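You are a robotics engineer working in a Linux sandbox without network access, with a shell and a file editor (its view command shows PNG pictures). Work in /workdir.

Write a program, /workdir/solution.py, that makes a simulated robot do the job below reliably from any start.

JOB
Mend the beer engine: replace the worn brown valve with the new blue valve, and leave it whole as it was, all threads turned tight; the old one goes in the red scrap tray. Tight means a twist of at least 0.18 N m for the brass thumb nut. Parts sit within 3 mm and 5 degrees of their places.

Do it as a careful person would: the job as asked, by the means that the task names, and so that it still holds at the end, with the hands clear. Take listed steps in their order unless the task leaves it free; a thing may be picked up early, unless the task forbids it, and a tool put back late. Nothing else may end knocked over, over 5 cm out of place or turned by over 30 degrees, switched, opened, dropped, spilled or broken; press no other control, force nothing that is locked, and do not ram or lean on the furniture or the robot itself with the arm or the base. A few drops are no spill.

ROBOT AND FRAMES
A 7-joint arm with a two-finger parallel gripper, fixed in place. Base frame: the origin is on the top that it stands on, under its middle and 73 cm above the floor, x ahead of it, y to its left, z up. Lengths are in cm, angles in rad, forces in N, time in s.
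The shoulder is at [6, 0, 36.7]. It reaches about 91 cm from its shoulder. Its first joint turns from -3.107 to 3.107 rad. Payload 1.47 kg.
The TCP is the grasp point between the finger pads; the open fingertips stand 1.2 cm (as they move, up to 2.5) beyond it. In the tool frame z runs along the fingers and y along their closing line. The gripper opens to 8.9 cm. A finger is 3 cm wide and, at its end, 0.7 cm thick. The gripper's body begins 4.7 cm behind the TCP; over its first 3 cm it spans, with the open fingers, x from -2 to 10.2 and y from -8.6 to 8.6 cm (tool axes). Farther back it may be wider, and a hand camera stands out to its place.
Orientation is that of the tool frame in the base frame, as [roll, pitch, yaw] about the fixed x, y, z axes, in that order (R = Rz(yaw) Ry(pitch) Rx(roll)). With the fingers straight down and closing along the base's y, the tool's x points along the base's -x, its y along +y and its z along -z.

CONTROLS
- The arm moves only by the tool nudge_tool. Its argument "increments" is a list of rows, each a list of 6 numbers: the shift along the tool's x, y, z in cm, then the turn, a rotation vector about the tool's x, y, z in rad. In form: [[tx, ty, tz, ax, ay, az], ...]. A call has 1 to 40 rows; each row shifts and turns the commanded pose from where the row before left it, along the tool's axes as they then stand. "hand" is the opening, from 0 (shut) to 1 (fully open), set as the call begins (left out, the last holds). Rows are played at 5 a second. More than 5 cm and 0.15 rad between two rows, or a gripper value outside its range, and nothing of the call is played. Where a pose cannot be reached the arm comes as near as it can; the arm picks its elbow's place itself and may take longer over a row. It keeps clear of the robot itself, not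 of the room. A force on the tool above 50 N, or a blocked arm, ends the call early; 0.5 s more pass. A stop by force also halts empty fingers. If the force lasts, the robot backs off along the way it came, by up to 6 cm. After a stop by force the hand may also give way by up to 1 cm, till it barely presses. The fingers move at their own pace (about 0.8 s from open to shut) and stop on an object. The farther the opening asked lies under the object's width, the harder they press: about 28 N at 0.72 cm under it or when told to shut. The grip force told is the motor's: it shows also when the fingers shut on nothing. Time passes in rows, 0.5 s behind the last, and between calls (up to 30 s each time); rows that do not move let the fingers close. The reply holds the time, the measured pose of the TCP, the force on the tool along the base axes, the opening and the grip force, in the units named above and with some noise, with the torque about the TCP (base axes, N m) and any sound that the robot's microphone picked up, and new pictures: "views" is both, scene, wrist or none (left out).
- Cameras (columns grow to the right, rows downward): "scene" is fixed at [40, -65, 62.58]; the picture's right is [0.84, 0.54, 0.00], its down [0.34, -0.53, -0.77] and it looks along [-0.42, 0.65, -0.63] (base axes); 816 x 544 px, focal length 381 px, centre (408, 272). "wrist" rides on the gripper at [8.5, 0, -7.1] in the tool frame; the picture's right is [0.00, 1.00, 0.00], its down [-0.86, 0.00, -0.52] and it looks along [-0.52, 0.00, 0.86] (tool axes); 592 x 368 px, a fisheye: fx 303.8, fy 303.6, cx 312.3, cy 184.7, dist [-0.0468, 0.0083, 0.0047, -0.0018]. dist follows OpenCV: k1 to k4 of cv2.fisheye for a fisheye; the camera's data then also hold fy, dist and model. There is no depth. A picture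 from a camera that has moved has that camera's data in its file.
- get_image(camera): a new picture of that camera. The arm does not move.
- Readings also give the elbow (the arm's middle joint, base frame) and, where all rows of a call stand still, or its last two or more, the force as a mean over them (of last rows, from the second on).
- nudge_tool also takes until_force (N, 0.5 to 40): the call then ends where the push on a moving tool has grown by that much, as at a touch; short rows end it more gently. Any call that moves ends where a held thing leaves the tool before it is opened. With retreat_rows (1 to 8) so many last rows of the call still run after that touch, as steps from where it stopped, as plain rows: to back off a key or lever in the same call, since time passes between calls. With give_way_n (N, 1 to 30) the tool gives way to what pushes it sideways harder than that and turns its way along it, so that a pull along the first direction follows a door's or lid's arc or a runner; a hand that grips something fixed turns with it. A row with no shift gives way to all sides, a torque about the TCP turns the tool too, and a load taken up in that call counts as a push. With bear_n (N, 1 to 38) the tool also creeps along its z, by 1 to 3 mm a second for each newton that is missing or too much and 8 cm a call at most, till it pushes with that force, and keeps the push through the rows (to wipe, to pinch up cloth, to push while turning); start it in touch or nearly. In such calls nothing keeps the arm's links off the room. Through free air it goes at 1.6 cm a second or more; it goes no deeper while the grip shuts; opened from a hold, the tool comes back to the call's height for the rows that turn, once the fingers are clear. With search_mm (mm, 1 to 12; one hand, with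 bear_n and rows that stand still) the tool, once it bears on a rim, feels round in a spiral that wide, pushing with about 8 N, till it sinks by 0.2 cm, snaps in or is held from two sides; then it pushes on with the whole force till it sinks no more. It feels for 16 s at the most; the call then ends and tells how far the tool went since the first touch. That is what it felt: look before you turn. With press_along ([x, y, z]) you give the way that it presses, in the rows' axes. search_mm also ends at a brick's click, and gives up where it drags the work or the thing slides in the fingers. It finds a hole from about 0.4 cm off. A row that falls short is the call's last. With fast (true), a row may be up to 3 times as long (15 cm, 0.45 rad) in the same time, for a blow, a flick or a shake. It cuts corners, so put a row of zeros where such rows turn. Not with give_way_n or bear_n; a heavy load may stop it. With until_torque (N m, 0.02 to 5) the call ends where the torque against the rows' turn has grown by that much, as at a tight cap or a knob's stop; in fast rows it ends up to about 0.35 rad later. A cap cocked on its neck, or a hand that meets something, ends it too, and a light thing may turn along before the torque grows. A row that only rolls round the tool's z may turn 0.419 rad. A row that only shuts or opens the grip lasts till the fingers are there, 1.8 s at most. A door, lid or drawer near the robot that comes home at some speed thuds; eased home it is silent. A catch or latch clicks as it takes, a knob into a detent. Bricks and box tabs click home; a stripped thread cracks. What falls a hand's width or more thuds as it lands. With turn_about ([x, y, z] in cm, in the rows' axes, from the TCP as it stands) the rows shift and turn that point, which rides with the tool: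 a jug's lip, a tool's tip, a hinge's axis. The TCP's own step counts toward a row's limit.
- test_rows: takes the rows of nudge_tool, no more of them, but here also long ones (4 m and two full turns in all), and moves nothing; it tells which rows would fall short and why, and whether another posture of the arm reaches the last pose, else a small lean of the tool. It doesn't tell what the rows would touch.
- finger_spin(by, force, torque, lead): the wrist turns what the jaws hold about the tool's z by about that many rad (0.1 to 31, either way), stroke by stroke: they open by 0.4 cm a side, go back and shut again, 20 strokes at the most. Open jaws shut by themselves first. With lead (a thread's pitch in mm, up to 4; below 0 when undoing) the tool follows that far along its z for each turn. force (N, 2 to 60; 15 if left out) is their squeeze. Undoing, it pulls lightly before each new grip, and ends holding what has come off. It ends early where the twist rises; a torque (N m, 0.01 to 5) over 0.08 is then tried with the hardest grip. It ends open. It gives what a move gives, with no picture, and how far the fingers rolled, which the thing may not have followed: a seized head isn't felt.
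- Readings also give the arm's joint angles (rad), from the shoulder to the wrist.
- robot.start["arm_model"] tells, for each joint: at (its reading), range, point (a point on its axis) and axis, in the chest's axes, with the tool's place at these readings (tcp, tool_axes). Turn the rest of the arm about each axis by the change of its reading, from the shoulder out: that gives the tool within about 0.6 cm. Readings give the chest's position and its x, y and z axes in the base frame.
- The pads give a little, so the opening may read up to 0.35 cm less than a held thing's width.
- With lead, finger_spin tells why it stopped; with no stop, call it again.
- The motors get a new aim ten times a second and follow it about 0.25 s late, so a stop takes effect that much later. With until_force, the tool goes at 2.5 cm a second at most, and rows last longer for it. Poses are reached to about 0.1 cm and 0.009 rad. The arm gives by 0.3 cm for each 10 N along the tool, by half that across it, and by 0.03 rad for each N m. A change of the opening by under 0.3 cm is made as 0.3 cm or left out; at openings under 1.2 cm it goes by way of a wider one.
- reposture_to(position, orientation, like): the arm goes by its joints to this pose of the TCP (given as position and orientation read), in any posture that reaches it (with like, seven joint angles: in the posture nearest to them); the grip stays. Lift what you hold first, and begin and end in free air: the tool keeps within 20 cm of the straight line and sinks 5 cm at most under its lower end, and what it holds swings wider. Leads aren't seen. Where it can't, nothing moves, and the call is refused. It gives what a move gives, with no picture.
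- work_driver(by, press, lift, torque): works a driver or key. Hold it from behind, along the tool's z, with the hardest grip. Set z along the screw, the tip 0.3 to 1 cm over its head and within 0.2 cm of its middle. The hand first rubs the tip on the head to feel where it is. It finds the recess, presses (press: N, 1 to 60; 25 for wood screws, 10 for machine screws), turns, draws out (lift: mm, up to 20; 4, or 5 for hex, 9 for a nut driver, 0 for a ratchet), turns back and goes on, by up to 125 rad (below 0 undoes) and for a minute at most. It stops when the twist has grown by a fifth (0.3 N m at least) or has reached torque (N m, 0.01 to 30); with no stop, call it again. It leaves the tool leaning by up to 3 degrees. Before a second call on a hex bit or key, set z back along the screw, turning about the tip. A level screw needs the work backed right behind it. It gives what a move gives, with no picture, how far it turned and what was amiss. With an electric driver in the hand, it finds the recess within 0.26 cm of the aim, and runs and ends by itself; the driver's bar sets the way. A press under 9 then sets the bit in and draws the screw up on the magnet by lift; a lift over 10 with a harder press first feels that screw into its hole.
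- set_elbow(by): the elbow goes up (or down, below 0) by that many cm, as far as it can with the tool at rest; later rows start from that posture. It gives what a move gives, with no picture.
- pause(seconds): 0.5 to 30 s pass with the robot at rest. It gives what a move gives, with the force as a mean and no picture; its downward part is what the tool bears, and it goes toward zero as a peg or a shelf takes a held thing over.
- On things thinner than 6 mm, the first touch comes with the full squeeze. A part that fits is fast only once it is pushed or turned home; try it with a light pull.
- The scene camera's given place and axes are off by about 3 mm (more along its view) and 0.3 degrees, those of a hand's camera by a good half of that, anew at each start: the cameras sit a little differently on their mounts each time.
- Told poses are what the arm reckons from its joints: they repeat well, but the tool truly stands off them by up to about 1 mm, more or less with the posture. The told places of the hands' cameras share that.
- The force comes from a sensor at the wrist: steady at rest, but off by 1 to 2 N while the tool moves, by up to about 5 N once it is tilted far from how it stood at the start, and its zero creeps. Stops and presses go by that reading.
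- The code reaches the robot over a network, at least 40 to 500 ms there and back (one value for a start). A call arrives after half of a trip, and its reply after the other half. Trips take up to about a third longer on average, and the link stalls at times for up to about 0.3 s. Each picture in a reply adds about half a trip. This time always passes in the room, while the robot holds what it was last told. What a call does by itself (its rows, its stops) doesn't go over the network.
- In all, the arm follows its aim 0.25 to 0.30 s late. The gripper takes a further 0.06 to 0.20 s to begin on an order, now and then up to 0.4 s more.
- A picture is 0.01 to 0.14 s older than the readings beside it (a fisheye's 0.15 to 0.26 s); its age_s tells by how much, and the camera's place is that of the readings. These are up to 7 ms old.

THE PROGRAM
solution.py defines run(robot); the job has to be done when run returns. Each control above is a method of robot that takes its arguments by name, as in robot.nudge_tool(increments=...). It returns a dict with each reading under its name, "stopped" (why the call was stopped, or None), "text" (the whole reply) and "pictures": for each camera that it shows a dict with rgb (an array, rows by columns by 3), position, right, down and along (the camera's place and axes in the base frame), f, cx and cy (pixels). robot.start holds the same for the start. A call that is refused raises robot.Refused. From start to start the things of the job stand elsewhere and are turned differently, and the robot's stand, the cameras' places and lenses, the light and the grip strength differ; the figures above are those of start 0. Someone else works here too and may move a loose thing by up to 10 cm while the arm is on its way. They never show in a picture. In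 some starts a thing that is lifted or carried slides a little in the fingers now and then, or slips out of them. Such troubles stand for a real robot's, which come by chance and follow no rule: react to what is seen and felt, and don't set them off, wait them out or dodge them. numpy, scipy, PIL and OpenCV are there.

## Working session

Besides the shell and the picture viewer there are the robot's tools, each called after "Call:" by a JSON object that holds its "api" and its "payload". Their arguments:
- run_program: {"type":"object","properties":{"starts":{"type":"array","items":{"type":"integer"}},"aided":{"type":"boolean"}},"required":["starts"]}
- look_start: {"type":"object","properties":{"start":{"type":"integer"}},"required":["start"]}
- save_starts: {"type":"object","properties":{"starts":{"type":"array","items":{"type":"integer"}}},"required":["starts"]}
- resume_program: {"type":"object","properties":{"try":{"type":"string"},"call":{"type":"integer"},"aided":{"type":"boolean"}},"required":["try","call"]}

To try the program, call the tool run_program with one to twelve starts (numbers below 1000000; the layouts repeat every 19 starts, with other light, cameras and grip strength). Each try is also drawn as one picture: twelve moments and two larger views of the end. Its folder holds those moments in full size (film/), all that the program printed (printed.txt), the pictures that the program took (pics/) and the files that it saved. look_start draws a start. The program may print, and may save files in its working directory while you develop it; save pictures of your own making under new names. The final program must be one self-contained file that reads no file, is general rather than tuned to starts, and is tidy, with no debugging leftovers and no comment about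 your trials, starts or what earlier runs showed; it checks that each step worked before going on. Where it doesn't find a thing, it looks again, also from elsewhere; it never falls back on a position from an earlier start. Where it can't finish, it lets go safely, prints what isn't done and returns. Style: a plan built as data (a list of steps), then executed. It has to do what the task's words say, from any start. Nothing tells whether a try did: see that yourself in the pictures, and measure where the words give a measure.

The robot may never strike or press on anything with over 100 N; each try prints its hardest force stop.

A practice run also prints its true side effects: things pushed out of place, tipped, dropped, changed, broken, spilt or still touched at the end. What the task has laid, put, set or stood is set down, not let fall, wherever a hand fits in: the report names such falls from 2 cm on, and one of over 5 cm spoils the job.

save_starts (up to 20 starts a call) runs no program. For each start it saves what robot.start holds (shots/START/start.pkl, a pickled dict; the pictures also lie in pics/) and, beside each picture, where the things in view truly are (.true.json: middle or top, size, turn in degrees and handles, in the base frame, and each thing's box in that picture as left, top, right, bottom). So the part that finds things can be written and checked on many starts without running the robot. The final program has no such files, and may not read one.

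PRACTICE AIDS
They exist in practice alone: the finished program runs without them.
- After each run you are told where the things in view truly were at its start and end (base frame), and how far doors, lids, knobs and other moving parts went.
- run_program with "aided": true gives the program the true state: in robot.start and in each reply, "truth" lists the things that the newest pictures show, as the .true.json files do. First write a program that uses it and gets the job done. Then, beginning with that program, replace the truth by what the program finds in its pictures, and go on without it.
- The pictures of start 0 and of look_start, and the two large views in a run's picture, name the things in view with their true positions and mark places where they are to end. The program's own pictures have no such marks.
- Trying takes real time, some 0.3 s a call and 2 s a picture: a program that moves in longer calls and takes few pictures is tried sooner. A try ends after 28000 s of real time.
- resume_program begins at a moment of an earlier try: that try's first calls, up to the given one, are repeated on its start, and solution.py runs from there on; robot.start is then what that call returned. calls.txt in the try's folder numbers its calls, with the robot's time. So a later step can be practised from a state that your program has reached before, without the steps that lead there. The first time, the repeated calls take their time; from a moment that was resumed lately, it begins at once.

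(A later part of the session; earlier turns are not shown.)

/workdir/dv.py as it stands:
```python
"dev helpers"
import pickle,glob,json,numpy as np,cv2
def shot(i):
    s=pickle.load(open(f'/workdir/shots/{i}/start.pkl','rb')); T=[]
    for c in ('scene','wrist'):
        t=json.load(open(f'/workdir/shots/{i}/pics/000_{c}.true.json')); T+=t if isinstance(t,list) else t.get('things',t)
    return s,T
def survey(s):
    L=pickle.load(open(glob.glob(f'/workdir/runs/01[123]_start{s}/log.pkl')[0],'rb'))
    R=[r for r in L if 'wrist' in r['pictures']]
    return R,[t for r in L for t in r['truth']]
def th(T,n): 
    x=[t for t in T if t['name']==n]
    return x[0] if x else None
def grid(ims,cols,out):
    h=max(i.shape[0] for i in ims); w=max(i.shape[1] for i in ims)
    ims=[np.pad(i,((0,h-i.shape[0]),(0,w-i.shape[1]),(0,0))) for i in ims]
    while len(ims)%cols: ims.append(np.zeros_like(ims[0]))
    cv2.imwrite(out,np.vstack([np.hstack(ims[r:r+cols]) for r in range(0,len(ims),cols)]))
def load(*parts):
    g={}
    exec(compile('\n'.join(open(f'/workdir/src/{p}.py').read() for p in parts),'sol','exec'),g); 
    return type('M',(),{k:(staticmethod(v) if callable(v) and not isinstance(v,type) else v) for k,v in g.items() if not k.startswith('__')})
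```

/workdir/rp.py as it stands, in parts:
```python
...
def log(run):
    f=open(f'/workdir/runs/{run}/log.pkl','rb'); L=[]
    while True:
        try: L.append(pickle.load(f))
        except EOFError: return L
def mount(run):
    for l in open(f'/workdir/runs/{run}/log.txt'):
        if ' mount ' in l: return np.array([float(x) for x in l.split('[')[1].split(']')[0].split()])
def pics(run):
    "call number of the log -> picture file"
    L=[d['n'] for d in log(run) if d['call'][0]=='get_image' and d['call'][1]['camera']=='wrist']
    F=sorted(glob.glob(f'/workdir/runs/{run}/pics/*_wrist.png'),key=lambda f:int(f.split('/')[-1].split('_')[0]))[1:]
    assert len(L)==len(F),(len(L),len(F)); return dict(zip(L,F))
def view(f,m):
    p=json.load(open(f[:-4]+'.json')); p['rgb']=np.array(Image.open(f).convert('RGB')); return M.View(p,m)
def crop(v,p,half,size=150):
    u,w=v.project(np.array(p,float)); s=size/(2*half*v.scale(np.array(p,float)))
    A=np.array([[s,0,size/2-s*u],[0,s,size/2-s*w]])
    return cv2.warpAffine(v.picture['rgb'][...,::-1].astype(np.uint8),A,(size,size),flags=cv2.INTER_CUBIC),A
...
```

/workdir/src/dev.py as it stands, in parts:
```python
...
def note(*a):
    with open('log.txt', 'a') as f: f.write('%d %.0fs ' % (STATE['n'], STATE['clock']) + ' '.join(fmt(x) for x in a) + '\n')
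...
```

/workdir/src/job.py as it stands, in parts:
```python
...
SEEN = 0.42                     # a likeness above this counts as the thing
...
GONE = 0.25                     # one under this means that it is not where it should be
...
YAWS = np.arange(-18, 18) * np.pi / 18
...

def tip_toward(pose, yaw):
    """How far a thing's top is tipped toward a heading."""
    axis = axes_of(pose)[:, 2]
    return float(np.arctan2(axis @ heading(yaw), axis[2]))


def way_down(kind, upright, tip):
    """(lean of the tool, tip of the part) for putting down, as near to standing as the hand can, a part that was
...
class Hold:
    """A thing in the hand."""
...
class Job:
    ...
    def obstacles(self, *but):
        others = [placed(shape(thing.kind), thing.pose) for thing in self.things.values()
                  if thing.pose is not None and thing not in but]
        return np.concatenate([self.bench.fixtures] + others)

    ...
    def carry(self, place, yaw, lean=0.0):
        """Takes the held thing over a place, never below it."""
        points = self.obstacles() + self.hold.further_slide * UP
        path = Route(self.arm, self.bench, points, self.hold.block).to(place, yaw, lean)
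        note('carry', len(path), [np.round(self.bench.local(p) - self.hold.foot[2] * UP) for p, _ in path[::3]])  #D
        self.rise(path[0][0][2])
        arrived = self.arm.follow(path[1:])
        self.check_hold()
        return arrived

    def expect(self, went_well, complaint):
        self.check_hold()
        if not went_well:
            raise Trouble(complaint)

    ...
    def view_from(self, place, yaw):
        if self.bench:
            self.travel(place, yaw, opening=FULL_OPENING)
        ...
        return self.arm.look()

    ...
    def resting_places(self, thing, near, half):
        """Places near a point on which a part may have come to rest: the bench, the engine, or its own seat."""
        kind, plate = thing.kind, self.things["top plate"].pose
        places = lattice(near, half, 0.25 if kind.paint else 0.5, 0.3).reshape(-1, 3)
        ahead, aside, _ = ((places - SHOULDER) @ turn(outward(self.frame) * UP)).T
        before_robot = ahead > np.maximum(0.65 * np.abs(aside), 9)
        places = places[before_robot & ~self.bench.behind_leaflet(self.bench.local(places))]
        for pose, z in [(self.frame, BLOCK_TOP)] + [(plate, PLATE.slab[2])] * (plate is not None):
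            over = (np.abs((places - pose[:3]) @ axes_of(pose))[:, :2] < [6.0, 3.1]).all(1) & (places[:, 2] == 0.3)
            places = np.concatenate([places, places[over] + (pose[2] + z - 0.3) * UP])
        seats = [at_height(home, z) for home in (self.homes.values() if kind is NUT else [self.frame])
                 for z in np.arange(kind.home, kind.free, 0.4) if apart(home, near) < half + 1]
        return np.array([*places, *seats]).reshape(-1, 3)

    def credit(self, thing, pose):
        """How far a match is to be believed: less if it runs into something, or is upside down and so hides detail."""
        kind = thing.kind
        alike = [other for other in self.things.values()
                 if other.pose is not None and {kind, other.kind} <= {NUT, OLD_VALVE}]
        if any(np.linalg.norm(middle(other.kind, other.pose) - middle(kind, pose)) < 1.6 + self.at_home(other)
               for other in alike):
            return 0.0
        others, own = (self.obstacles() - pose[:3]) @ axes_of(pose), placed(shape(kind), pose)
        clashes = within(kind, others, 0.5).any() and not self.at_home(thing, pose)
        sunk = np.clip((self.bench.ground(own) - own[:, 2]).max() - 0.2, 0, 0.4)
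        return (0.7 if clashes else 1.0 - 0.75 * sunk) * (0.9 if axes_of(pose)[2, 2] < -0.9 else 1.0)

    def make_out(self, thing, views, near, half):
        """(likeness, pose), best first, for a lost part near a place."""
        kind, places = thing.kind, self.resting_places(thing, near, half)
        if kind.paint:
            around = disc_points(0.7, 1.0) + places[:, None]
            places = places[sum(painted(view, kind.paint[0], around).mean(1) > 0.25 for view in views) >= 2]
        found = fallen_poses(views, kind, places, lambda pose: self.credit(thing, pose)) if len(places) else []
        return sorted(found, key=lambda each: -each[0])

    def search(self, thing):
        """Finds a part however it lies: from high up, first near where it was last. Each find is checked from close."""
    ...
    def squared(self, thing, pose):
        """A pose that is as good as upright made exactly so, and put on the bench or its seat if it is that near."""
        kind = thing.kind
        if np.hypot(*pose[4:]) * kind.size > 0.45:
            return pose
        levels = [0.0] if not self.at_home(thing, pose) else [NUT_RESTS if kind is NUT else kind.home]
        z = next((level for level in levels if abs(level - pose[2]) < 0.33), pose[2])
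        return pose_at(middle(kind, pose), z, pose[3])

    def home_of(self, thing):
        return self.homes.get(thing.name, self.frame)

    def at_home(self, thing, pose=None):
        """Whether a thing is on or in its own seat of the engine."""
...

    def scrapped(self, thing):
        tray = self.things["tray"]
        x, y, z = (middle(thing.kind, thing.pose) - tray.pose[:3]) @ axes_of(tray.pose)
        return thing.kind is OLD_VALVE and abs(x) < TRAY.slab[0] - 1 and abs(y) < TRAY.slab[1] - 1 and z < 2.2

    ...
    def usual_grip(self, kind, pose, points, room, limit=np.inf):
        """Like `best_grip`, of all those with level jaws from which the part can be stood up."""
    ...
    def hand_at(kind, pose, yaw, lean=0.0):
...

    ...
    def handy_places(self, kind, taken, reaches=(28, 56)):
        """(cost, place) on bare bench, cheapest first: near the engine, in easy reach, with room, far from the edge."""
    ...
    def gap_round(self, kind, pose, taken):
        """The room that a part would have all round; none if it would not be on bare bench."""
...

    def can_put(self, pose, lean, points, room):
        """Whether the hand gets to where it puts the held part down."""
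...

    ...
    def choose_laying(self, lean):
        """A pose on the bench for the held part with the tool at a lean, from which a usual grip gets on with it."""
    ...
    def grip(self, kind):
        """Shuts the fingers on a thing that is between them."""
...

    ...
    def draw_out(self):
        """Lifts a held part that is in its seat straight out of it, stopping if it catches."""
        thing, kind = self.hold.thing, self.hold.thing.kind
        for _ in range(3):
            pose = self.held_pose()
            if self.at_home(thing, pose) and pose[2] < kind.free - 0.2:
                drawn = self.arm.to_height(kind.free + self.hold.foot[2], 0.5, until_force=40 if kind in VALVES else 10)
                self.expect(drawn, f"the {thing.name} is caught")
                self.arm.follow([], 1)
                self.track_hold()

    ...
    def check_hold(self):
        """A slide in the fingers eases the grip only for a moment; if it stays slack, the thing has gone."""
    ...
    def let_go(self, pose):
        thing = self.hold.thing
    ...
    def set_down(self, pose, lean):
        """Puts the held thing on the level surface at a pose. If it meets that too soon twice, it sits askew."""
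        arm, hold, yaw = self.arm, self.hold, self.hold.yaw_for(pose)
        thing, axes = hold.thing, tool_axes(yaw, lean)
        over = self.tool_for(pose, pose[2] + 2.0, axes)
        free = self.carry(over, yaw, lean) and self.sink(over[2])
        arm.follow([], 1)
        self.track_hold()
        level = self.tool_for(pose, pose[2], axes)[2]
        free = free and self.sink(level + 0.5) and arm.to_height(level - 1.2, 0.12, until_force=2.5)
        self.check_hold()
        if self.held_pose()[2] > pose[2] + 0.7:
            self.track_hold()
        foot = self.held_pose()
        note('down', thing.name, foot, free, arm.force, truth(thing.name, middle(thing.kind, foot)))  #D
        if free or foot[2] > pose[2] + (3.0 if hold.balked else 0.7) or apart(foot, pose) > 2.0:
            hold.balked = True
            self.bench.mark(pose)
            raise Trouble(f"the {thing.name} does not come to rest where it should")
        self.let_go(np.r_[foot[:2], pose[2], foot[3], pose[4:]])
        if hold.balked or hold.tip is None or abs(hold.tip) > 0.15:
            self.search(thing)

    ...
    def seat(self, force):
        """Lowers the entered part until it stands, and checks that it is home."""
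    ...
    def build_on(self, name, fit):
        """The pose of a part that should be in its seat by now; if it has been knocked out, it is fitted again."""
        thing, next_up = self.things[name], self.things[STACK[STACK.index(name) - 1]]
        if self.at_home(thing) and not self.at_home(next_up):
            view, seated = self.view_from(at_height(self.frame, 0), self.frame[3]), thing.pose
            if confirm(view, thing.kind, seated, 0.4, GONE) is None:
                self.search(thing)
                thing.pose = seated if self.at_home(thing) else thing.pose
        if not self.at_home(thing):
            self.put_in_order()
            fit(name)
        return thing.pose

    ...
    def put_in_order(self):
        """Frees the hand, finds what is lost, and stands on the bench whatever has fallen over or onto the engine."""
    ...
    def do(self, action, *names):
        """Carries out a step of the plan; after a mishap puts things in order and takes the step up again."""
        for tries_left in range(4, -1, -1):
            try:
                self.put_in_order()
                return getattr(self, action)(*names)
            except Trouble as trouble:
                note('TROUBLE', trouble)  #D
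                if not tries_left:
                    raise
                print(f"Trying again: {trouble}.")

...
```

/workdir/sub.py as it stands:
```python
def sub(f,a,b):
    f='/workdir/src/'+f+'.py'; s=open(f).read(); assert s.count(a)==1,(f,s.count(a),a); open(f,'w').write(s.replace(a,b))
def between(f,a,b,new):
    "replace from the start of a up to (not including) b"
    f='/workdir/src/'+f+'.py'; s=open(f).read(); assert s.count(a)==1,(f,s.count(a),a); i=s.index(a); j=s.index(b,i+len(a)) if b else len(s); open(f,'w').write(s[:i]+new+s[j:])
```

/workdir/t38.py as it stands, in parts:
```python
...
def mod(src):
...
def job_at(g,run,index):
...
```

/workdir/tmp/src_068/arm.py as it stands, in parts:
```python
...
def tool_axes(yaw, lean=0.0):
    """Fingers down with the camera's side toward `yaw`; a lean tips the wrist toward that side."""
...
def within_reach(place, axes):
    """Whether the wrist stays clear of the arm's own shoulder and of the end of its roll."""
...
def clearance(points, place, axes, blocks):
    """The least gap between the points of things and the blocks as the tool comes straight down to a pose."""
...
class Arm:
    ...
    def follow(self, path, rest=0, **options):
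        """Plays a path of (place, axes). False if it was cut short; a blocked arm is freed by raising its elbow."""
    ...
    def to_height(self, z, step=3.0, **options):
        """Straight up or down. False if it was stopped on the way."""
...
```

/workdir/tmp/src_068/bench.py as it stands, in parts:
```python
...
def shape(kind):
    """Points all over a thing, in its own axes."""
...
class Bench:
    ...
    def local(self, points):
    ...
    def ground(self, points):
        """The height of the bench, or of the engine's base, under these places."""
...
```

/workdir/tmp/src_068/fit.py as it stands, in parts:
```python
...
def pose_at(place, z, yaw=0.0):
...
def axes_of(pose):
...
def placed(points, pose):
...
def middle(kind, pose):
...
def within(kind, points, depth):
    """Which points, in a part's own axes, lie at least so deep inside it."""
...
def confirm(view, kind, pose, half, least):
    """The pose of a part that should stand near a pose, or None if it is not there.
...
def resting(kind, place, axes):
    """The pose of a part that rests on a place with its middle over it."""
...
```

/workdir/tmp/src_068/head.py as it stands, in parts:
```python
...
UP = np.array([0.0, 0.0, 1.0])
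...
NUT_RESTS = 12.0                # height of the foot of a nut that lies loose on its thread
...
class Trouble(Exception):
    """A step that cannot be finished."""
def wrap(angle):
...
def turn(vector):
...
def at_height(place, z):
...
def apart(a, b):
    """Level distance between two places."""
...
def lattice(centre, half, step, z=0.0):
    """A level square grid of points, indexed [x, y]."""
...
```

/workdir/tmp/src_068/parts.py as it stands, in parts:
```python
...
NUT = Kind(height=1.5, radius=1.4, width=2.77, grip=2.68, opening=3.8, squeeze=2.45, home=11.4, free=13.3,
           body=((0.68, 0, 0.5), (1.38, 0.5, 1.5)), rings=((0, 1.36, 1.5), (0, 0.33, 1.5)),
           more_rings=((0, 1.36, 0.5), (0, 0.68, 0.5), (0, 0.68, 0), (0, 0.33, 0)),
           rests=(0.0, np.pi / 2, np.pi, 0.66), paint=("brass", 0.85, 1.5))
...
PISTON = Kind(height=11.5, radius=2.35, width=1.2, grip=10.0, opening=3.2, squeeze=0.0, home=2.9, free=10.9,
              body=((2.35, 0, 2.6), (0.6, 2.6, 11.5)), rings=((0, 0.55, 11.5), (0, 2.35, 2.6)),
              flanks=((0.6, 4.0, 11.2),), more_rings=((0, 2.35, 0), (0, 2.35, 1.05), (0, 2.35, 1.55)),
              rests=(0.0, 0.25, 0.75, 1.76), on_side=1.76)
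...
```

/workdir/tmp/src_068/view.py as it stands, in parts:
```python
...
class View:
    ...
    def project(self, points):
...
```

```bash
cd /workdir && f(){ awk -v p="$2" 'index($0,p){on=1} on' runs/070_start$1/log.txt | grep -v -E "track|carry|^[0-9]+ [0-9]+s at |guess" | awk '/enter/{n++; if(n>3&&n%12)next}1' | cut -c1-165 | head -$3; }; echo 312; tail -12 runs/070_start312/log.txt | grep -v -E "track|carry" | cut -c1-165;  echo 315; f 315 "DROP piston" 14; echo 316; f 316 "== 12" 34 | tail -28; python3 - <<'E'
import sys; sys.path.insert(0,'/workdir')
from rp import *
ims=[]
for run,n,c in (('070_start312',640,[24.2,25.2,7]),('070_start315',9999,[27,8,2]),('070_start316',9999,[24.3,-35,9]),('070_start318',649,[45,-51,2])):
    P=pics(run); ks=[k for k in P if k<=n][-6:]
    vs=sorted((view(P[k],mount(run)) for k in ks),key=lambda v:np.linalg.norm(v.project(np.array(c,float))-[312,150]))
    ims.append(crop(vs[0],c,13,340)[0])
cv2.imwrite('m.png',np.hstack(ims))
E
```

```text
312
1115 2100s TROUBLE the piston does not go in
1118 2103s park piston [16.10 5.60 0.00] 0.00 0 0.80
1125 2118s down piston [31.76 40.56 -1.19 0.78 -0.000 -0.000] True [0.60 0.00 -0.40] T(0.14 0.14 z0.4 t1 y-120.0)
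1125 2118s TROUBLE the piston does not come to rest where it should
1125 2118s GIVE UP the piston does not come to rest where it should
1125 2118s park piston [4.20 -10.50 0.00] 0.00 0 0.80
1132 2133s down piston [34.66 20.73 -1.20 0.78 -0.001 -0.001] True [0.20 -0.30 -0.50] T(0.15 0.16 z0.4 t1 y-120.0)
315
438 738s DROP piston 3 4 [-0.008 -0.02 11.24] w 0.00 T(7.47 -14.21 z-1.6 t96 y-109.0)
446 753s TROUBLE the piston slipped out of the fingers
471 818s checked ((0.52 [22.65 8.77 2.82 -0.11 0.35 1.64])) T(-0.04 -0.07 z-1.6 t96 y-109.0)
474 818s grip piston 106.43 -0.70 0.65
508 903s checked ((0.53 [22.67 8.76 2.78 -0.22 0.35 1.63])) T(-0.07 0.03 z-1.6 t96 y-109.0)
511 903s grip piston 105.71 -0.69 0.65
544 988s checked ((0.53 [22.66 8.74 2.84 -0.22 0.34 1.64])) T(-0.06 -0.08 z-1.6 t96 y-109.0)
547 988s grip piston 106.53 -0.69 0.65
580 1077s checked ((0.53 [22.55 8.72 2.80 -0.11 0.31 1.70])) T(0.06 -0.21 z-1.6 t96 y-109.0)
582 1077s grip piston 110.48 -0.66 0.65
583 1077s any piston -2.42 w 1.20 down [-0.000 0.10 -0.99] [-4.84 -14.67 3.52] 0
587 1099s missed False 2.52 [0.15 0.42 4.23] T(0.06 -0.21 z-1.6 t96 y-109.0)
612 1161s checked ((0.50 [22.64 8.67 2.74 -0.000 0.27 1.66])) T(-0.08 -0.26 z-1.6 t96 y-109.0)
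615 1161s grip piston 106.86 -0.64 0.65
316
541 811s DROP top plate 0 1 [0.12 0.06 16.70] w 4.96 T(-0.31 1.40 z12.6 t5 y94.0)
550 822s TROUBLE the top plate slipped out of the fingers
571 880s checked ((0.35 [30.54 -35.97 5.69 -3.14 -0.005 -1.50])) T(-5.35 2.16 z12.7 t2 y93.0)
581 905s checked ((0.33 [12.46 -23.95 8.33 -0.04 0.10 1.68])) T(10.35 -9.78 z12.7 t2 y93.0)
594 935s checked ((0.41 [30.85 -37.88 7.25 3.20 -0.010 -1.47])) T(-5.66 4.07 z12.7 t2 y93.0)
635 1029s checked ((0.34 [23.94 -34.55 12.76 1.62 0.001 0.03])) T(0.03 0.75 z12.7 t2 y93.0)
645 1054s checked ((0.37 [17.80 -38.40 7.48 0.03 0.007 1.67])) T(5.00 4.61 z12.7 t2 y93.0)
656 1080s checked ((0.37 [30.68 -30.67 6.86 -3.20 -0.004 -1.49])) T(-5.49 -3.13 z12.7 t2 y93.0)
669 1107s checked ((0.42 [30.86 -35.24 7.42 -3.18 -0.003 -1.47])) T(-5.67 1.43 z12.7 t2 y93.0)
679 1132s checked ((0.46 [31.20 -41.02 7.26 -3.11 0.05 -1.43])) T(-6.01 7.27 z12.7 t2 y93.0)
679 1132s grip top plate 327.29 -2.09 0.00
715 1224s checked ((0.36 [23.95 -34.58 12.74 1.62 -0.000 0.02])) T(0.03 0.78 z12.7 t2 y93.0)
726 1250s checked ((0.38 [30.29 -34.08 5.84 3.13 -0.003 -1.54])) T(-5.10 0.28 z12.7 t2 y93.0)
736 1276s checked ((0.52 [30.85 -38.58 6.29 3.13 0.011 -1.46])) T(-5.66 4.79 z12.7 t2 y93.0)
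736 1276s grip top plate 326.69 0.99 0.00
775 1366s checked ((0.35 [26.45 -32.61 7.94 3.35 0.14 -1.54])) T(-1.26 -1.09 z12.7 t2 y93.0)
785 1391s checked ((0.45 [30.94 -36.94 7.86 -2.98 -0.006 -1.46])) T(-5.75 3.14 z12.7 t2 y93.0)
785 1391s grip top plate 326.64 -2.01 0.00
821 1483s checked ((0.33 [23.96 -34.81 13.97 1.46 -3.14 0.09])) T(0.04 1.01 z12.8 t1 y93.0)
864 1578s checked ((0.35 [40.57 -66.43 5.89 3.18 0.002 -1.58])) T(-15.37 32.63 z12.8 t1 y93.0)
878 1606s checked ((0.46 [38.53 -59.68 7.32 -0.018 0.000 1.61])) T(-15.73 25.88 z12.8 t1 y93.0)
878 1606s TROUBLE the top plate cannot be gripped
878 1606s grip top plate 344.65 1.05 -0.20
924 1695s checked ((0.53 [38.64 -60.08 6.78 -0.006 0.004 1.62])) T(-15.83 26.28 z12.8 t1 y93.0)
924 1695s grip top plate 355.52 1.07 -0.30
969 1786s checked ((0.55 [38.86 -56.29 7.23 -0.010 0.004 1.64])) T(-16.05 22.49 z12.8 t1 y93.0)
969 1786s grip top plate 320.27 1.03 0.00
1003 1870s checked ((0.49 [38.51 -62.57 5.88 0.006 0.003 1.61])) T(-15.71 28.77 z12.8 t1 y93.0)
```

View /workdir/tmp/m.png

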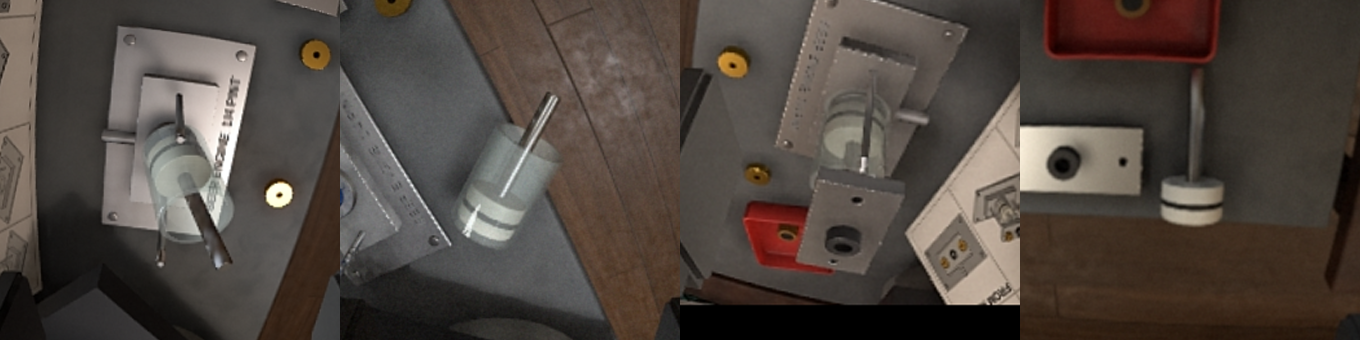

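```bash
cd /workdir && cat > e12.py <<'E'
from sub import *
between('job','''        if self.at_home(thing) and not self.at_home(next_up):''','''            self.put_in_order()
            fit(name)''','''        if self.at_home(next_up):
            return thing.pose
        if self.seated(thing):
            view, before = self.view_from(at_height(self.frame, 0), self.frame[3]), thing.pose
            if confirm(view, thing.kind, before, 0.4, SEEN if self.jolted else GONE) is None:
                self.search(thing)
                thing.pose = before if self.seated(thing) else thing.pose
        if not self.seated(thing):
''')
sub('job','''    def scrapped(self, thing):''','''    def seated(self, thing):
        """Whether it is all the way down there, and not askew."""
        return self.at_home(thing) and thing.pose[2] == thing.kind.home

    def scrapped(self, thing):''')
sub('job','arm.to_height(level - 1.2, 0.12','arm.to_height(level - 3.0, 0.12')
sub('job','for tries_left in range(4, -1, -1):','for tries_left in range(6, -1, -1):')
between('job','    def credit(self, thing, pose):','        kind = thing.kind','''    def credit(self, thing, pose):
        """How far to believe a match: less if it runs into something or floats, or is upside down and hides detail."""
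''')
between('job','''        others, own = (self.obstacles() - pose[:3])''','    def make_out(','''        others, own = self.obstacles(), placed(shape(kind), pose)
        clashes = within(kind, (others - pose[:3]) @ axes_of(pose), 0.5).any() and not self.at_home(thing, pose)
        over_ground = (own[:, 2] - self.bench.ground(own)).min()
        over_others = KDTree(own).query(others, distance_upper_bound=5.0)[0].min() - 1.0
        off = np.clip(max(-over_ground - 0.2, (min(over_ground, over_others) - 0.6) / 2), 0, 0.6)
        return min(1.0 - 0.3 * clashes, 1.0 - 0.75 * off) * (0.9 if axes_of(pose)[2, 2] < -0.9 else 1.0)

''')
E
python3 e12.py && cat > t41.py <<'E'
import time,numpy as np
from t38 import mod,job_at
g=mod('/workdir/src'); globals().update({k:v for k,v in g.items() if k!='__name__'})
job=job_at(g,'/workdir/runs/070_start318',11); th=job.things['piston']; th.pose=None
job.arm.can_reach=lambda *a:True
print(job.bench.leaflet,[(t.name,job.bench.local(t.pose[:3]).round(1)) for t in job.things.values() if t.pose is not None])
pts=job.obstacles(); places=job.handy_places(PISTON,pts,(34,54)); print(len(places)); t=time.time(); ok=[]
for _,pl in places[::2]:
    for yaw in job.frame[3]+YAWS[::2]:
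        pose=resting(PISTON,pl,turn(yaw*UP)@turn([0,1.76,0]))
        gr=job.gap_round(PISTON,pose,pts)
        if gr>0.4:
            h=job.hand_at(PISTON,pose,yaw,0.65); c=clearance(pts,*h)
            if c>0.3 and within_reach(*h[:2]): ok.append((*job.bench.local(pl)[:2],wrap(yaw-job.frame[3]),gr,c,clearance(pts,*job.hand_at(PISTON,pose,yaw,0.0))))
np.set_printoptions(precision=1,suppress=True); print(time.time()-t,len(ok)); print(np.array(ok)[::max(len(ok)//12,1)])
E
OMP_NUM_THREADS=1 python3 t41.py
```

```text
(1, np.float64(0.0), np.float64(13.930000000000001), np.float64(0.04000000000000031)) [('near nut', array([  0. , -11.2,   0. ])), ('far nut', array([15.4,  0.7,  0. ])), ('top plate', array([23.1, -9.9,  0. ])), ('barrel', array([-0. ,  0. ,  2.2])), ('old valve', array([28.1,  2.7,  0.5])), ('new valve', array([-0., -0.,  2.])), ('tray', array([28. ,  3.5,  0. ]))]
185
0.9075102806091309 5
[[ -7.7 -10.5   0.    0.6   0.8   1.4]
 [ -7.7 -11.2   0.    0.6   1.2   1.9]
 [ -8.4 -11.2  -0.3   0.8   1.4   2.2]
 [ -8.4 -11.2   0.    1.3   1.1   2.1]
 [ 34.3  -8.4  -2.1   0.5   0.7   0.7]]
```

```bash
cd /workdir && python3 - <<'E'
from sub import *
between('job','''        places = self.handy_places(kind, points, (34, 54))[::4]''','''        raise Trouble(f"there is no room on the bench to turn''','''        places = self.handy_places(kind, points, (34, 54))
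        for room, coarse in ((1.0, 3), (0.6, 2), (0.35, 1)):
            for (_, place), turned in product(places[::coarse], sorted(YAWS[::coarse], key=abs)):
                pose = resting(kind, place, tool_axes(self.frame[3] + turned, lean) @ self.hold.axes)
                limit = 200 * max(np.hypot(*pose[4:]), 1.0)
                if (self.gap_round(kind, pose, points) > 1.5 * room and self.can_put(pose, lean, points, room)
                        and self.usual_grip(kind, pose, points, room, limit)[0] < limit):
                    note('lay', self.bench.local(pose[:3]), pose[3:], room)  #D
                    return pose
''')
E
cat > t41.py <<'E'
import time,sys,glob,numpy as np
from multiprocessing import Pool
from t38 import mod,job_at
g=mod('/workdir/src'); globals().update({k:v for k,v in g.items() if k!='__name__'})
def one(run):
  out=[]
  for idx in (6,11):
    job=job_at(g,run,idx); th=job.things['piston']; th.pose=None; job.arm.can_reach=lambda *a:True
    job.hold=Hold(th,PISTON,np.array([8.32,0,-0.21]),tool_axes(0.0,1.78).T,1.78,-1.78); lean,tip=way_down(PISTON,1.78,-1.78); t=time.time()
    try: p=job.choose_laying(lean); out.append((job.bench.local(middle(PISTON,p))[:2].round().tolist(),round(time.time()-t)))
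    except Trouble: out.append(('none',round(time.time()-t)))
  return int(run.split('start')[1])%19,out
if __name__=='__main__':
    runs={int(r.split('start')[1])%19:r for r in sorted(glob.glob('/workdir/runs/0[567]*_start*')) if glob.glob(r+'/state_11.bin') and glob.glob(r+'/state_6.bin')}
    for r in sorted(Pool(2).map(one,runs.values())): print(*r)
E
OMP_NUM_THREADS=1 python3 t41.py
```

```text
0 [([27.0, -11.0], 1), ([6.0, -11.0], 2)]
1 [([27.0, -12.0], 0), ([27.0, -12.0], 0)]
2 [([34.0, -7.0], 1), ([33.0, -8.0], 0)]
3 [([8.0, 11.0], 0), ([8.0, 11.0], 0)]
4 [([14.0, 6.0], 1), ([14.0, 4.0], 1)]
5 [([14.0, 0.0], 0), ([14.0, 0.0], 0)]
6 [([33.0, -7.0], 0), ([33.0, -7.0], 1)]
7 [([35.0, -10.0], 1), ([35.0, -9.0], 1)]
8 [([34.0, -9.0], 1), ([34.0, -8.0], 1)]
9 [([31.0, -10.0], 1), ([30.0, -10.0], 1)]
10 [([15.0, 8.0], 0), ([14.0, 9.0], 0)]
11 [([37.0, -8.0], 1), ([36.0, -9.0], 1)]
12 [([15.0, 8.0], 0), ([15.0, 8.0], 0)]
13 [([15.0, 4.0], 0), ([17.0, 4.0], 0)]
14 [([13.0, 8.0], 3), ('none', 8)]
15 [([30.0, -3.0], 1), ([31.0, -3.0], 0)]
16 [('none', 6), ('none', 6)]
17 [([29.0, -9.0], 1), ([29.0, -9.0], 1)]
18 [([34.0, -9.0], 1), ([34.0, -10.0], 0)]
```

```bash
cd /workdir && cat > t42.py <<'E'
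import re,sys,glob,time
from multiprocessing import Pool
import rp
from t38 import mod,job_at
import numpy as np
G=[mod('/workdir/tmp/src_068'),mod('/workdir/src')]
def one(a):
    run,idx,name,n0=a; P=rp.pics(run); L={d['n']:d for d in rp.log(run)}; ks=[k for k in P if k>n0][:3]; out=[]
    tr=[t for t in L[ks[-1]]['truth'] if t['name']==G[0]['NAMES'].get(name,name)]
    for g in G[1:]:
        job=job_at(g,'/workdir/runs/'+run,idx); th=job.things[name]; th.pose=None
        vs=[g['View'](rp.view(P[k],None).picture,job.arm.mount) for k in ks]
        F=job.make_out(th,vs,job.frame,14); seen=[]
        for s,p in F:
            c=g['middle'](th.kind,p)
            if all(g['apart'](c,o)>2 for o in seen) and len(seen)<3: seen.append(c); out.append('%.2f(c%.2f d%.1f)'%(s,job.credit(th,p),min(np.linalg.norm(c-t['centre']) for t in tr)))
    return run[9:],name,' '.join(out)
if __name__=='__main__':
    A=[]
    for f in sorted(glob.glob('/workdir/runs/070_*/log.txt')):
        idx=0; first=False
        for l in open(f):
            m=re.match(r'\d+ \d+s == (\d+)',l)
            if m: idx=int(m[1]); first=True
            m=re.match(r'(\d+) \d+s TROUBLE the (.*) slipped',l)
            if m and first: A.append((f.split('/')[-2],idx,m[2],int(m[1]))); first=False
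    for r in Pool(2).map(one,A): print(*r)
E
time OMP_NUM_THREADS=1 python3 t42.py 2>&1 | tail -45
```

```text
multiprocessing.pool.RemoteTraceback: 
"""
Traceback (most recent call last):
  File "/workdir/t42.py", line 16, in one
    if all(g['apart'](c,o)>2 for o in seen) and len(seen)<3: seen.append(c); out.append('%.2f(c%.2f d%.1f)'%(s,job.credit(th,p),min(np.linalg.norm(c-t['centre']) for t in tr)))
                                                                                                                                ~~~^^^^^^^^^^^^^^^^^^^^^^^^^^^^^^^^^^^^^^^^^^^
ValueError: min() iterable argument is empty
"""

The above exception was the direct cause of the following exception:

Traceback (most recent call last):
  File "/workdir/t42.py", line 27, in <module>
    for r in Pool(2).map(one,A): print(*r)
             ~~~~~~~~~~~^^^^^^^
ValueError: min() iterable argument is empty
real	3m54.918s
user	6m55.568s
sys	0m1.893s
```

```bash
cd /workdir && sed -i "s/min(np.linalg.norm(c-t\['centre'\]) for t in tr)/min([np.linalg.norm(c-t['centre']) for t in tr]+[99])/; s/Pool(2).map(one,A): print(\*r)/Pool(2).imap(one,A): print(*r,flush=True)/" t42.py && OMP_NUM_THREADS=1 python3 t42.py 2>&1 | tail -45
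```

```text
303 barrel 0.50(c0.70 d0.2) 0.26(c0.68 d2.2) 0.24(c1.00 d13.4)
303 top plate 0.70(c1.00 d0.0) 0.29(c1.00 d7.8) 0.28(c1.00 d8.2)
306 top plate 0.42(c1.00 d13.4) 0.32(c0.79 d11.5) 0.29(c0.87 d16.0)
306 piston 0.32(c1.00 d0.7) 0.30(c1.00 d22.1) 0.28(c0.97 d18.3)
306 far nut 0.87(c1.00 d0.1) 0.27(c1.00 d7.9) 0.26(c1.00 d8.6)
306 near nut 0.57(c1.00 d0.7) 0.20(c0.96 d12.8)
311 near nut 0.39(c1.00 d5.1) 0.24(c1.00 d11.6) 0.00(c0.00 d0.1)
311 new valve 0.50(c0.70 d0.1)
311 barrel 0.61(c1.00 d0.3) 0.26(c1.00 d15.5)
312 top plate 0.40(c1.00 d18.6) 0.36(c1.00 d21.1) 0.34(c1.00 d16.2)
312 piston 0.32(c0.70 d0.6) 0.27(c0.97 d10.8) 0.22(c1.00 d14.0)
313 near nut 0.93(c1.00 d0.2) 0.27(c1.00 d13.1) 0.27(c1.00 d8.1)
313 top plate 0.74(c1.00 d0.1) 0.33(c1.00 d13.7) 0.30(c1.00 d6.5)
313 piston 0.47(c1.00 d8.8) 0.46(c1.00 d18.1) 0.34(c1.00 d7.1)
313 far nut 0.84(c1.00 d0.1) 0.19(c1.00 d16.6) 0.15(c0.82 d15.3)
314 near nut 0.93(c1.00 d0.2) 0.23(c0.91 d4.6) 0.17(c0.55 d5.4)
314 top plate 0.96(c1.00 d0.1) 0.44(c1.00 d23.8) 0.42(c1.00 d26.1)
314 piston 0.57(c1.00 d0.1) 0.29(c1.00 d16.8) 0.29(c1.00 d15.3)
315 barrel 0.76(c1.00 d0.2)
315 piston 0.35(c1.00 d0.7) 0.25(c1.00 d5.3) 0.24(c1.00 d14.8)
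316 top plate 0.41(c1.00 d25.9) 0.39(c1.00 d28.0) 0.37(c1.00 d23.4)
316 top plate 0.44(c1.00 d8.6) 0.38(c1.00 d9.9) 0.37(c1.00 d16.4)
317 barrel 0.71(c1.00 d0.2) 0.19(c0.55 d2.6)
317 new valve 0.92(c1.00 d99.0)
317 top plate 0.70(c1.00 d99.0) 0.40(c1.00 d99.0) 0.27(c1.00 d99.0)
317 far nut 0.86(c1.00 d99.0)
318 piston 0.61(c1.00 d0.1) 0.26(c0.96 d9.3) 0.23(c1.00 d11.1)
318 old valve 0.26(c0.70 d24.8) 0.24(c0.70 d25.5) 0.20(c0.70 d29.3)
318 new valve 0.88(c1.00 d0.1)
318 piston 0.66(c1.00 d0.3) 0.48(c1.00 d8.8) 0.32(c1.00 d12.4)
319 near nut 0.93(c1.00 d0.3)
319 far nut 0.85(c1.00 d0.1) 0.30(c1.00 d1.9) 0.27(c1.00 d8.7)
323 barrel 0.69(c1.00 d0.1) 0.22(c1.00 d14.1)
323 top plate 0.70(c1.00 d0.1) 0.34(c1.00 d10.3) 0.32(c1.00 d7.0)
323 far nut 0.85(c1.00 d0.0) 0.24(c1.00 d10.6) 0.09(c0.55 d1.8)
```

```bash
cd /workdir && g(){ echo "-- $1"; awk -v p="DROP $2" 'index($0,p)&&!d{on=1;d=1} on&&/ hold |== /{exit} on' runs/070_start$1/log.txt | grep -E "DROP|checked|TROUBLE|see " | cut -c1-140 | head -7; }; g 306 top; g 312 top; g 313 piston; g 316 top; g 311 near; g 318 old; g 303 near; g 319 piston;  grep -B4 "piston does not come" runs/070_start319/log.txt | cut -c1-170; grep -B8 "valve does not go" runs/070_start311/log.txt | cut -c1-170
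```

```text
-- 306
200 418s DROP top plate 1 2 [18.18 -6.28 1.15] w 5.00 T(-0.09 0.09 z0.0 t0 y-44.0)
201 420s TROUBLE the top plate slipped out of the fingers
222 480s checked ((0.94 [37.14 -38.08 -0.08 2.37 -0.004 -0.000])) T(-0.04 0.07 z0.0 t0 y-44.0)
-- 312
201 396s DROP top plate 0 1 [20.41 -9.84 2.00] w 4.95 T(-0.24 0.15 z0.0 t0 y46.0)
203 399s TROUBLE the top plate slipped out of the fingers
224 459s checked ((0.94 [45.39 32.94 -0.07 0.79 0.000 0.003])) T(0.01 -0.04 z0.0 t0 y46.0)
-- 313
308 611s DROP piston 0 2 [4.24 10.43 1.94] w 0.00 T(7.18 7.38 z-1.7 t101 y-134.0)
309 613s TROUBLE the piston slipped out of the fingers
331 671s checked ((0.80 [19.51 42.42 2.84 0.77 -1.25 1.26])) T(-0.01 0.12 z-1.7 t101 y-134.0)
379 791s checked ((0.69 [44.33 50.94 2.79 -1.21 1.58 0.79])) T(0.05 0.11 z-2.6 t101 y33.0)
-- 316
190 334s DROP top plate 0 1 [18.18 -1.39 2.03] w 4.96 T(-0.19 -0.04 z0.0 t0 y95.0)
192 336s TROUBLE the top plate slipped out of the fingers
215 392s checked ((0.95 [22.56 -53.15 -0.04 1.65 0.003 -0.004])) T(0.04 -0.05 z0.0 t0 y95.0)
-- 311
96 182s DROP near nut 0 1 [19.67 4.95 2.14] w 2.48 T(-0.05 -0.10 z0.0 t0 y-22.0)
98 184s TROUBLE the near nut slipped out of the fingers
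124 229s checked ((0.92 [54.60 10.51 -0.03 0.00 -0.02 -0.012])) T(0.01 -0.02 z0.0 t0 y-22.0)
-- 318
350 677s DROP old valve 0 1 [28.01 3.53 2.21] w 0.00 T(-0.57 -0.67 z0.4 t0 y-54.0)
352 680s TROUBLE the old valve slipped out of the fingers
379 734s checked ((0.87 [50.56 -38.66 0.45 0.00 0.02 -0.003])) T(-0.05 -0.01 z0.4 t0 y-54.0)
-- 303
113 215s DROP near nut 0 2 [-4.59 -0.000 12.52] w 2.80 T(0.01 -0.01 z12.0 t0 y164.0)
114 216s TROUBLE the near nut is caught
115 217s TROUBLE the near nut is caught
-- 319
268 472s DROP piston 1 3 [-4.15 10.58 3.37] w 1.24 T(0.39 0.13 z0.0 t4 y-90.0)
272 474s TROUBLE the piston does not come to rest where it should
305 542s checked ((0.79 [16.76 -24.90 0.22 0.00 -0.000 0.004])) T(-0.08 -0.00 z0.0 t0 y-91.0)
268 472s DROP piston 1 3 [-4.15 10.58 3.37] w 1.24 T(0.39 0.13 z0.0 t4 y-90.0)
271 474s track piston slid [0.06 -0.02 1.97] 0.43 H[-0.34 -0.28 13.27]t3
272 474s track piston slid [-0.001 0.008 0.003] 0.42 H[-0.34 -0.28 13.27]t3
272 474s down piston [16.32 -30.92 1.40 -1.58 -0.005 0.003] False [-0.16 -0.25 -0.30] T(0.27 0.29 z0.0 t3 y-91.0)
272 474s TROUBLE the piston does not come to rest where it should
604 938s enter new valve [0.08 0.14] [0.30 0.14] [35.25 5.82 3.32 0.24 0.003 0.001] [-0.20 0.00 0.20] True T(-0.75 -0.22 z2.4 t20 y81.0)
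605 938s track new valve slid [0.12 0.04 -0.16] 0.50 H[0.17 0.07 3.82]t20
612 945s enter new valve [0.000 0.16] [-1.22 0.29] [33.74 5.99 2.79 0.25 -0.004 0.03] [-0.20 0.60 -0.60] True T(-0.54 -0.19 z2.9 t0 y78.0)
613 945s track new valve slid [0.10 0.005 0.91] 0.36 H[0.40 0.04 2.65]t0
614 948s pushed [33.82 6.00 1.89 0.25 -0.004 0.03] [0.10 0.40 -0.30] True T(-0.62 -0.20 z2.9 t0 y78.0)
621 960s pressed 34 0.82 [-0.20 0.80 0.20] T(-0.63 -0.21 z2.9 t2 y78.0)
625 970s pressed 40 0.81 [0.20 0.50 0.30] T(-0.73 -0.21 z2.9 t1 y78.0)
629 980s pressed 40 0.81 [0.30 0.80 -0.10] T(-0.73 -0.21 z2.9 t0 y77.0)
630 981s TROUBLE the new valve does not go home
```

```bash
cd /workdir && grep -A8 "DROP near" runs/070_start303/log.txt | head -9 | cut -c1-150; python3 - <<'E'
from sub import *
sub('job','''                self.expect(drawn, f"the {thing.name} is caught")
                self.arm.follow([], 1)''','''                self.check_hold()
                if not drawn:
                    self.let_go(pose_at(pose, seat_height(kind), pose[3]))
                    raise Trouble(f"the {thing.name} is caught")
                self.arm.follow([], 1)''')
sub('job','straight out of it, stopping if it catches."""','straight out of it. If it catches, it is left there for a new grip."""')
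sub('job','[NUT_RESTS if kind is NUT else kind.home]','[seat_height(kind)]')
sub('job','''def tip_toward(pose, yaw):''','''def seat_height(kind):
    """Of the foot of a part that lies loose in its seat."""
    return NUT_RESTS if kind is NUT else kind.home


def tip_toward(pose, yaw):''')
between('job','''        levels = [0.0] if not''','''    def home_of(''','''        level = seat_height(kind) if self.at_home(thing, pose) else 0.0
        return pose_at(middle(kind, pose), level if abs(level - pose[2]) < 0.33 else pose[2], pose[3])

''')
between('job','''        seats = [at_height(home, z) for''','''    def credit(''','''        homes = [home for home in (self.homes.values() if kind is NUT else [self.frame]) if apart(home, near) < half + 2]
        return np.concatenate([places] + [lattice(home, 0.35 * kind.radius, 0.5, z).reshape(-1, 3)
                                          for home in homes for z in np.arange(kind.home, kind.free, 0.4)])

''')
sub('job','''        clashes = within(kind, (others - pose[:3]) @ axes_of(pose), 0.5).any() and not self.at_home(thing, pose)
''','''        by_seat = apart(pose, self.home_of(thing)) < 0.7 * kind.radius and axes_of(pose)[2, 2] > 0.8 and pose[2] > 1
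        clashes = within(kind, (others - pose[:3]) @ axes_of(pose), 0.5).any() and not by_seat
''')
E
sed -i "s/    for r in Pool(2).imap/    A=[a for a in A if (a[0][9:],a[1]) in {('316',12),('312',11),('306',11),('303',10),('303',7),('311',9),('313',13),('303',12),('317',12)}]\n    for r in Pool(2).imap/" t42.py;  OMP_NUM_THREADS=1 python3 t42.py
```

```text
113 215s DROP near nut 0 2 [-4.59 -0.000 12.52] w 2.80 T(0.01 -0.01 z12.0 t0 y164.0)
114 216s TROUBLE the near nut is caught
115 217s TROUBLE the near nut is caught
118 219s track near nut slid [0.008 0.03 0.58] 0.74 H[-0.04 0.03 3.37]t0
121 221s track near nut slid [0.014 -0.010 -0.005] 0.76 H[-0.07 -0.04 3.38]t0
121 221s park near nut [-2.10 -11.90 0.00] 0.52 4 0.80
121 221s carry 45 ([-5.00 0.00 16.00] [-3.00 1.00 16.00] [-2.00 4.00 13.00] [-1.00 7.00 10.00] [3.00 8.00 7.00] [6.00 8.00 3.00] [10.00 8.00 3.00] [13
127 239s track near nut slid [-0.005 -0.03 0.05] 0.86 H[-0.10 -0.05 3.34]t0
129 242s down near nut [11.90 -27.63 0.08 -0.26 0.005 0.004] False [0.30 0.30 0.80] T(0.00 0.04 z0.0 t0 y72.0)
303 barrel 0.50(c0.70 d0.2) 0.26(c0.68 d2.2) 0.24(c1.00 d13.4)
303 top plate 0.70(c1.00 d0.0) 0.34(c1.00 d16.5) 0.29(c1.00 d7.8)
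306 piston 0.33(c1.00 d14.3) 0.32(c1.00 d0.7) 0.30(c1.00 d16.4)
311 new valve 0.50(c0.70 d0.1)
312 piston 0.46(c1.00 d0.6) 0.27(c0.97 d10.8) 0.24(c1.00 d5.1)
313 far nut 0.84(c1.00 d0.1) 0.16(c1.00 d16.6) 0.15(c0.82 d15.3)
316 top plate 0.85(c1.00 d0.1) 0.38(c1.00 d9.9) 0.37(c1.00 d9.4)
317 top plate 0.70(c1.00 d99.0) 0.40(c1.00 d99.0) 0.29(c0.70 d99.0)
```

```bash
cd /workdir && ls && cat src/ORDER && wc -l src/*.py
```

```text
an1.py
an2.py
build.py
dd.py
dv.py
e1.py
e10.py
e11.py
e12.py
e2.py
e3.py
e4.py
e5.py
e6.py
e7.py
e8.py
e9.py
ex1.py
ex2.py
ex3.py
ex4.py
ex5.py
ex6.py
exp
geo.py
jl.py
keep
lg.py
lib0.py
lint.py
mont.py
pics
rep.py
rp.py
runs
shots
solution.py
src
start0
sub.py
t1.py
t10.py
t11.py
t12.py
t13.py
t14.py
t15.py
t16.py
t17.py
t18.py
t19.py
t2.py
t20.py
t21.py
t22.py
t23.py
t3.py
t30.py
t31.py
t32.py
t33.py
t34.py
t35.py
t36.py
t37.py
t38.py
t39.py
t4.py
t40.py
t41.py
t42.py
t5.py
t6.py
t7.py
t8.py
t9.py
tmp
parts view fit bench arm route job
   275 src/arm.py
   144 src/bench.py
    56 src/dev.py
   260 src/fit.py
    74 src/head.py
  1127 src/job.py
    72 src/parts.py
    53 src/route.py
   123 src/view.py
  2184 total
```

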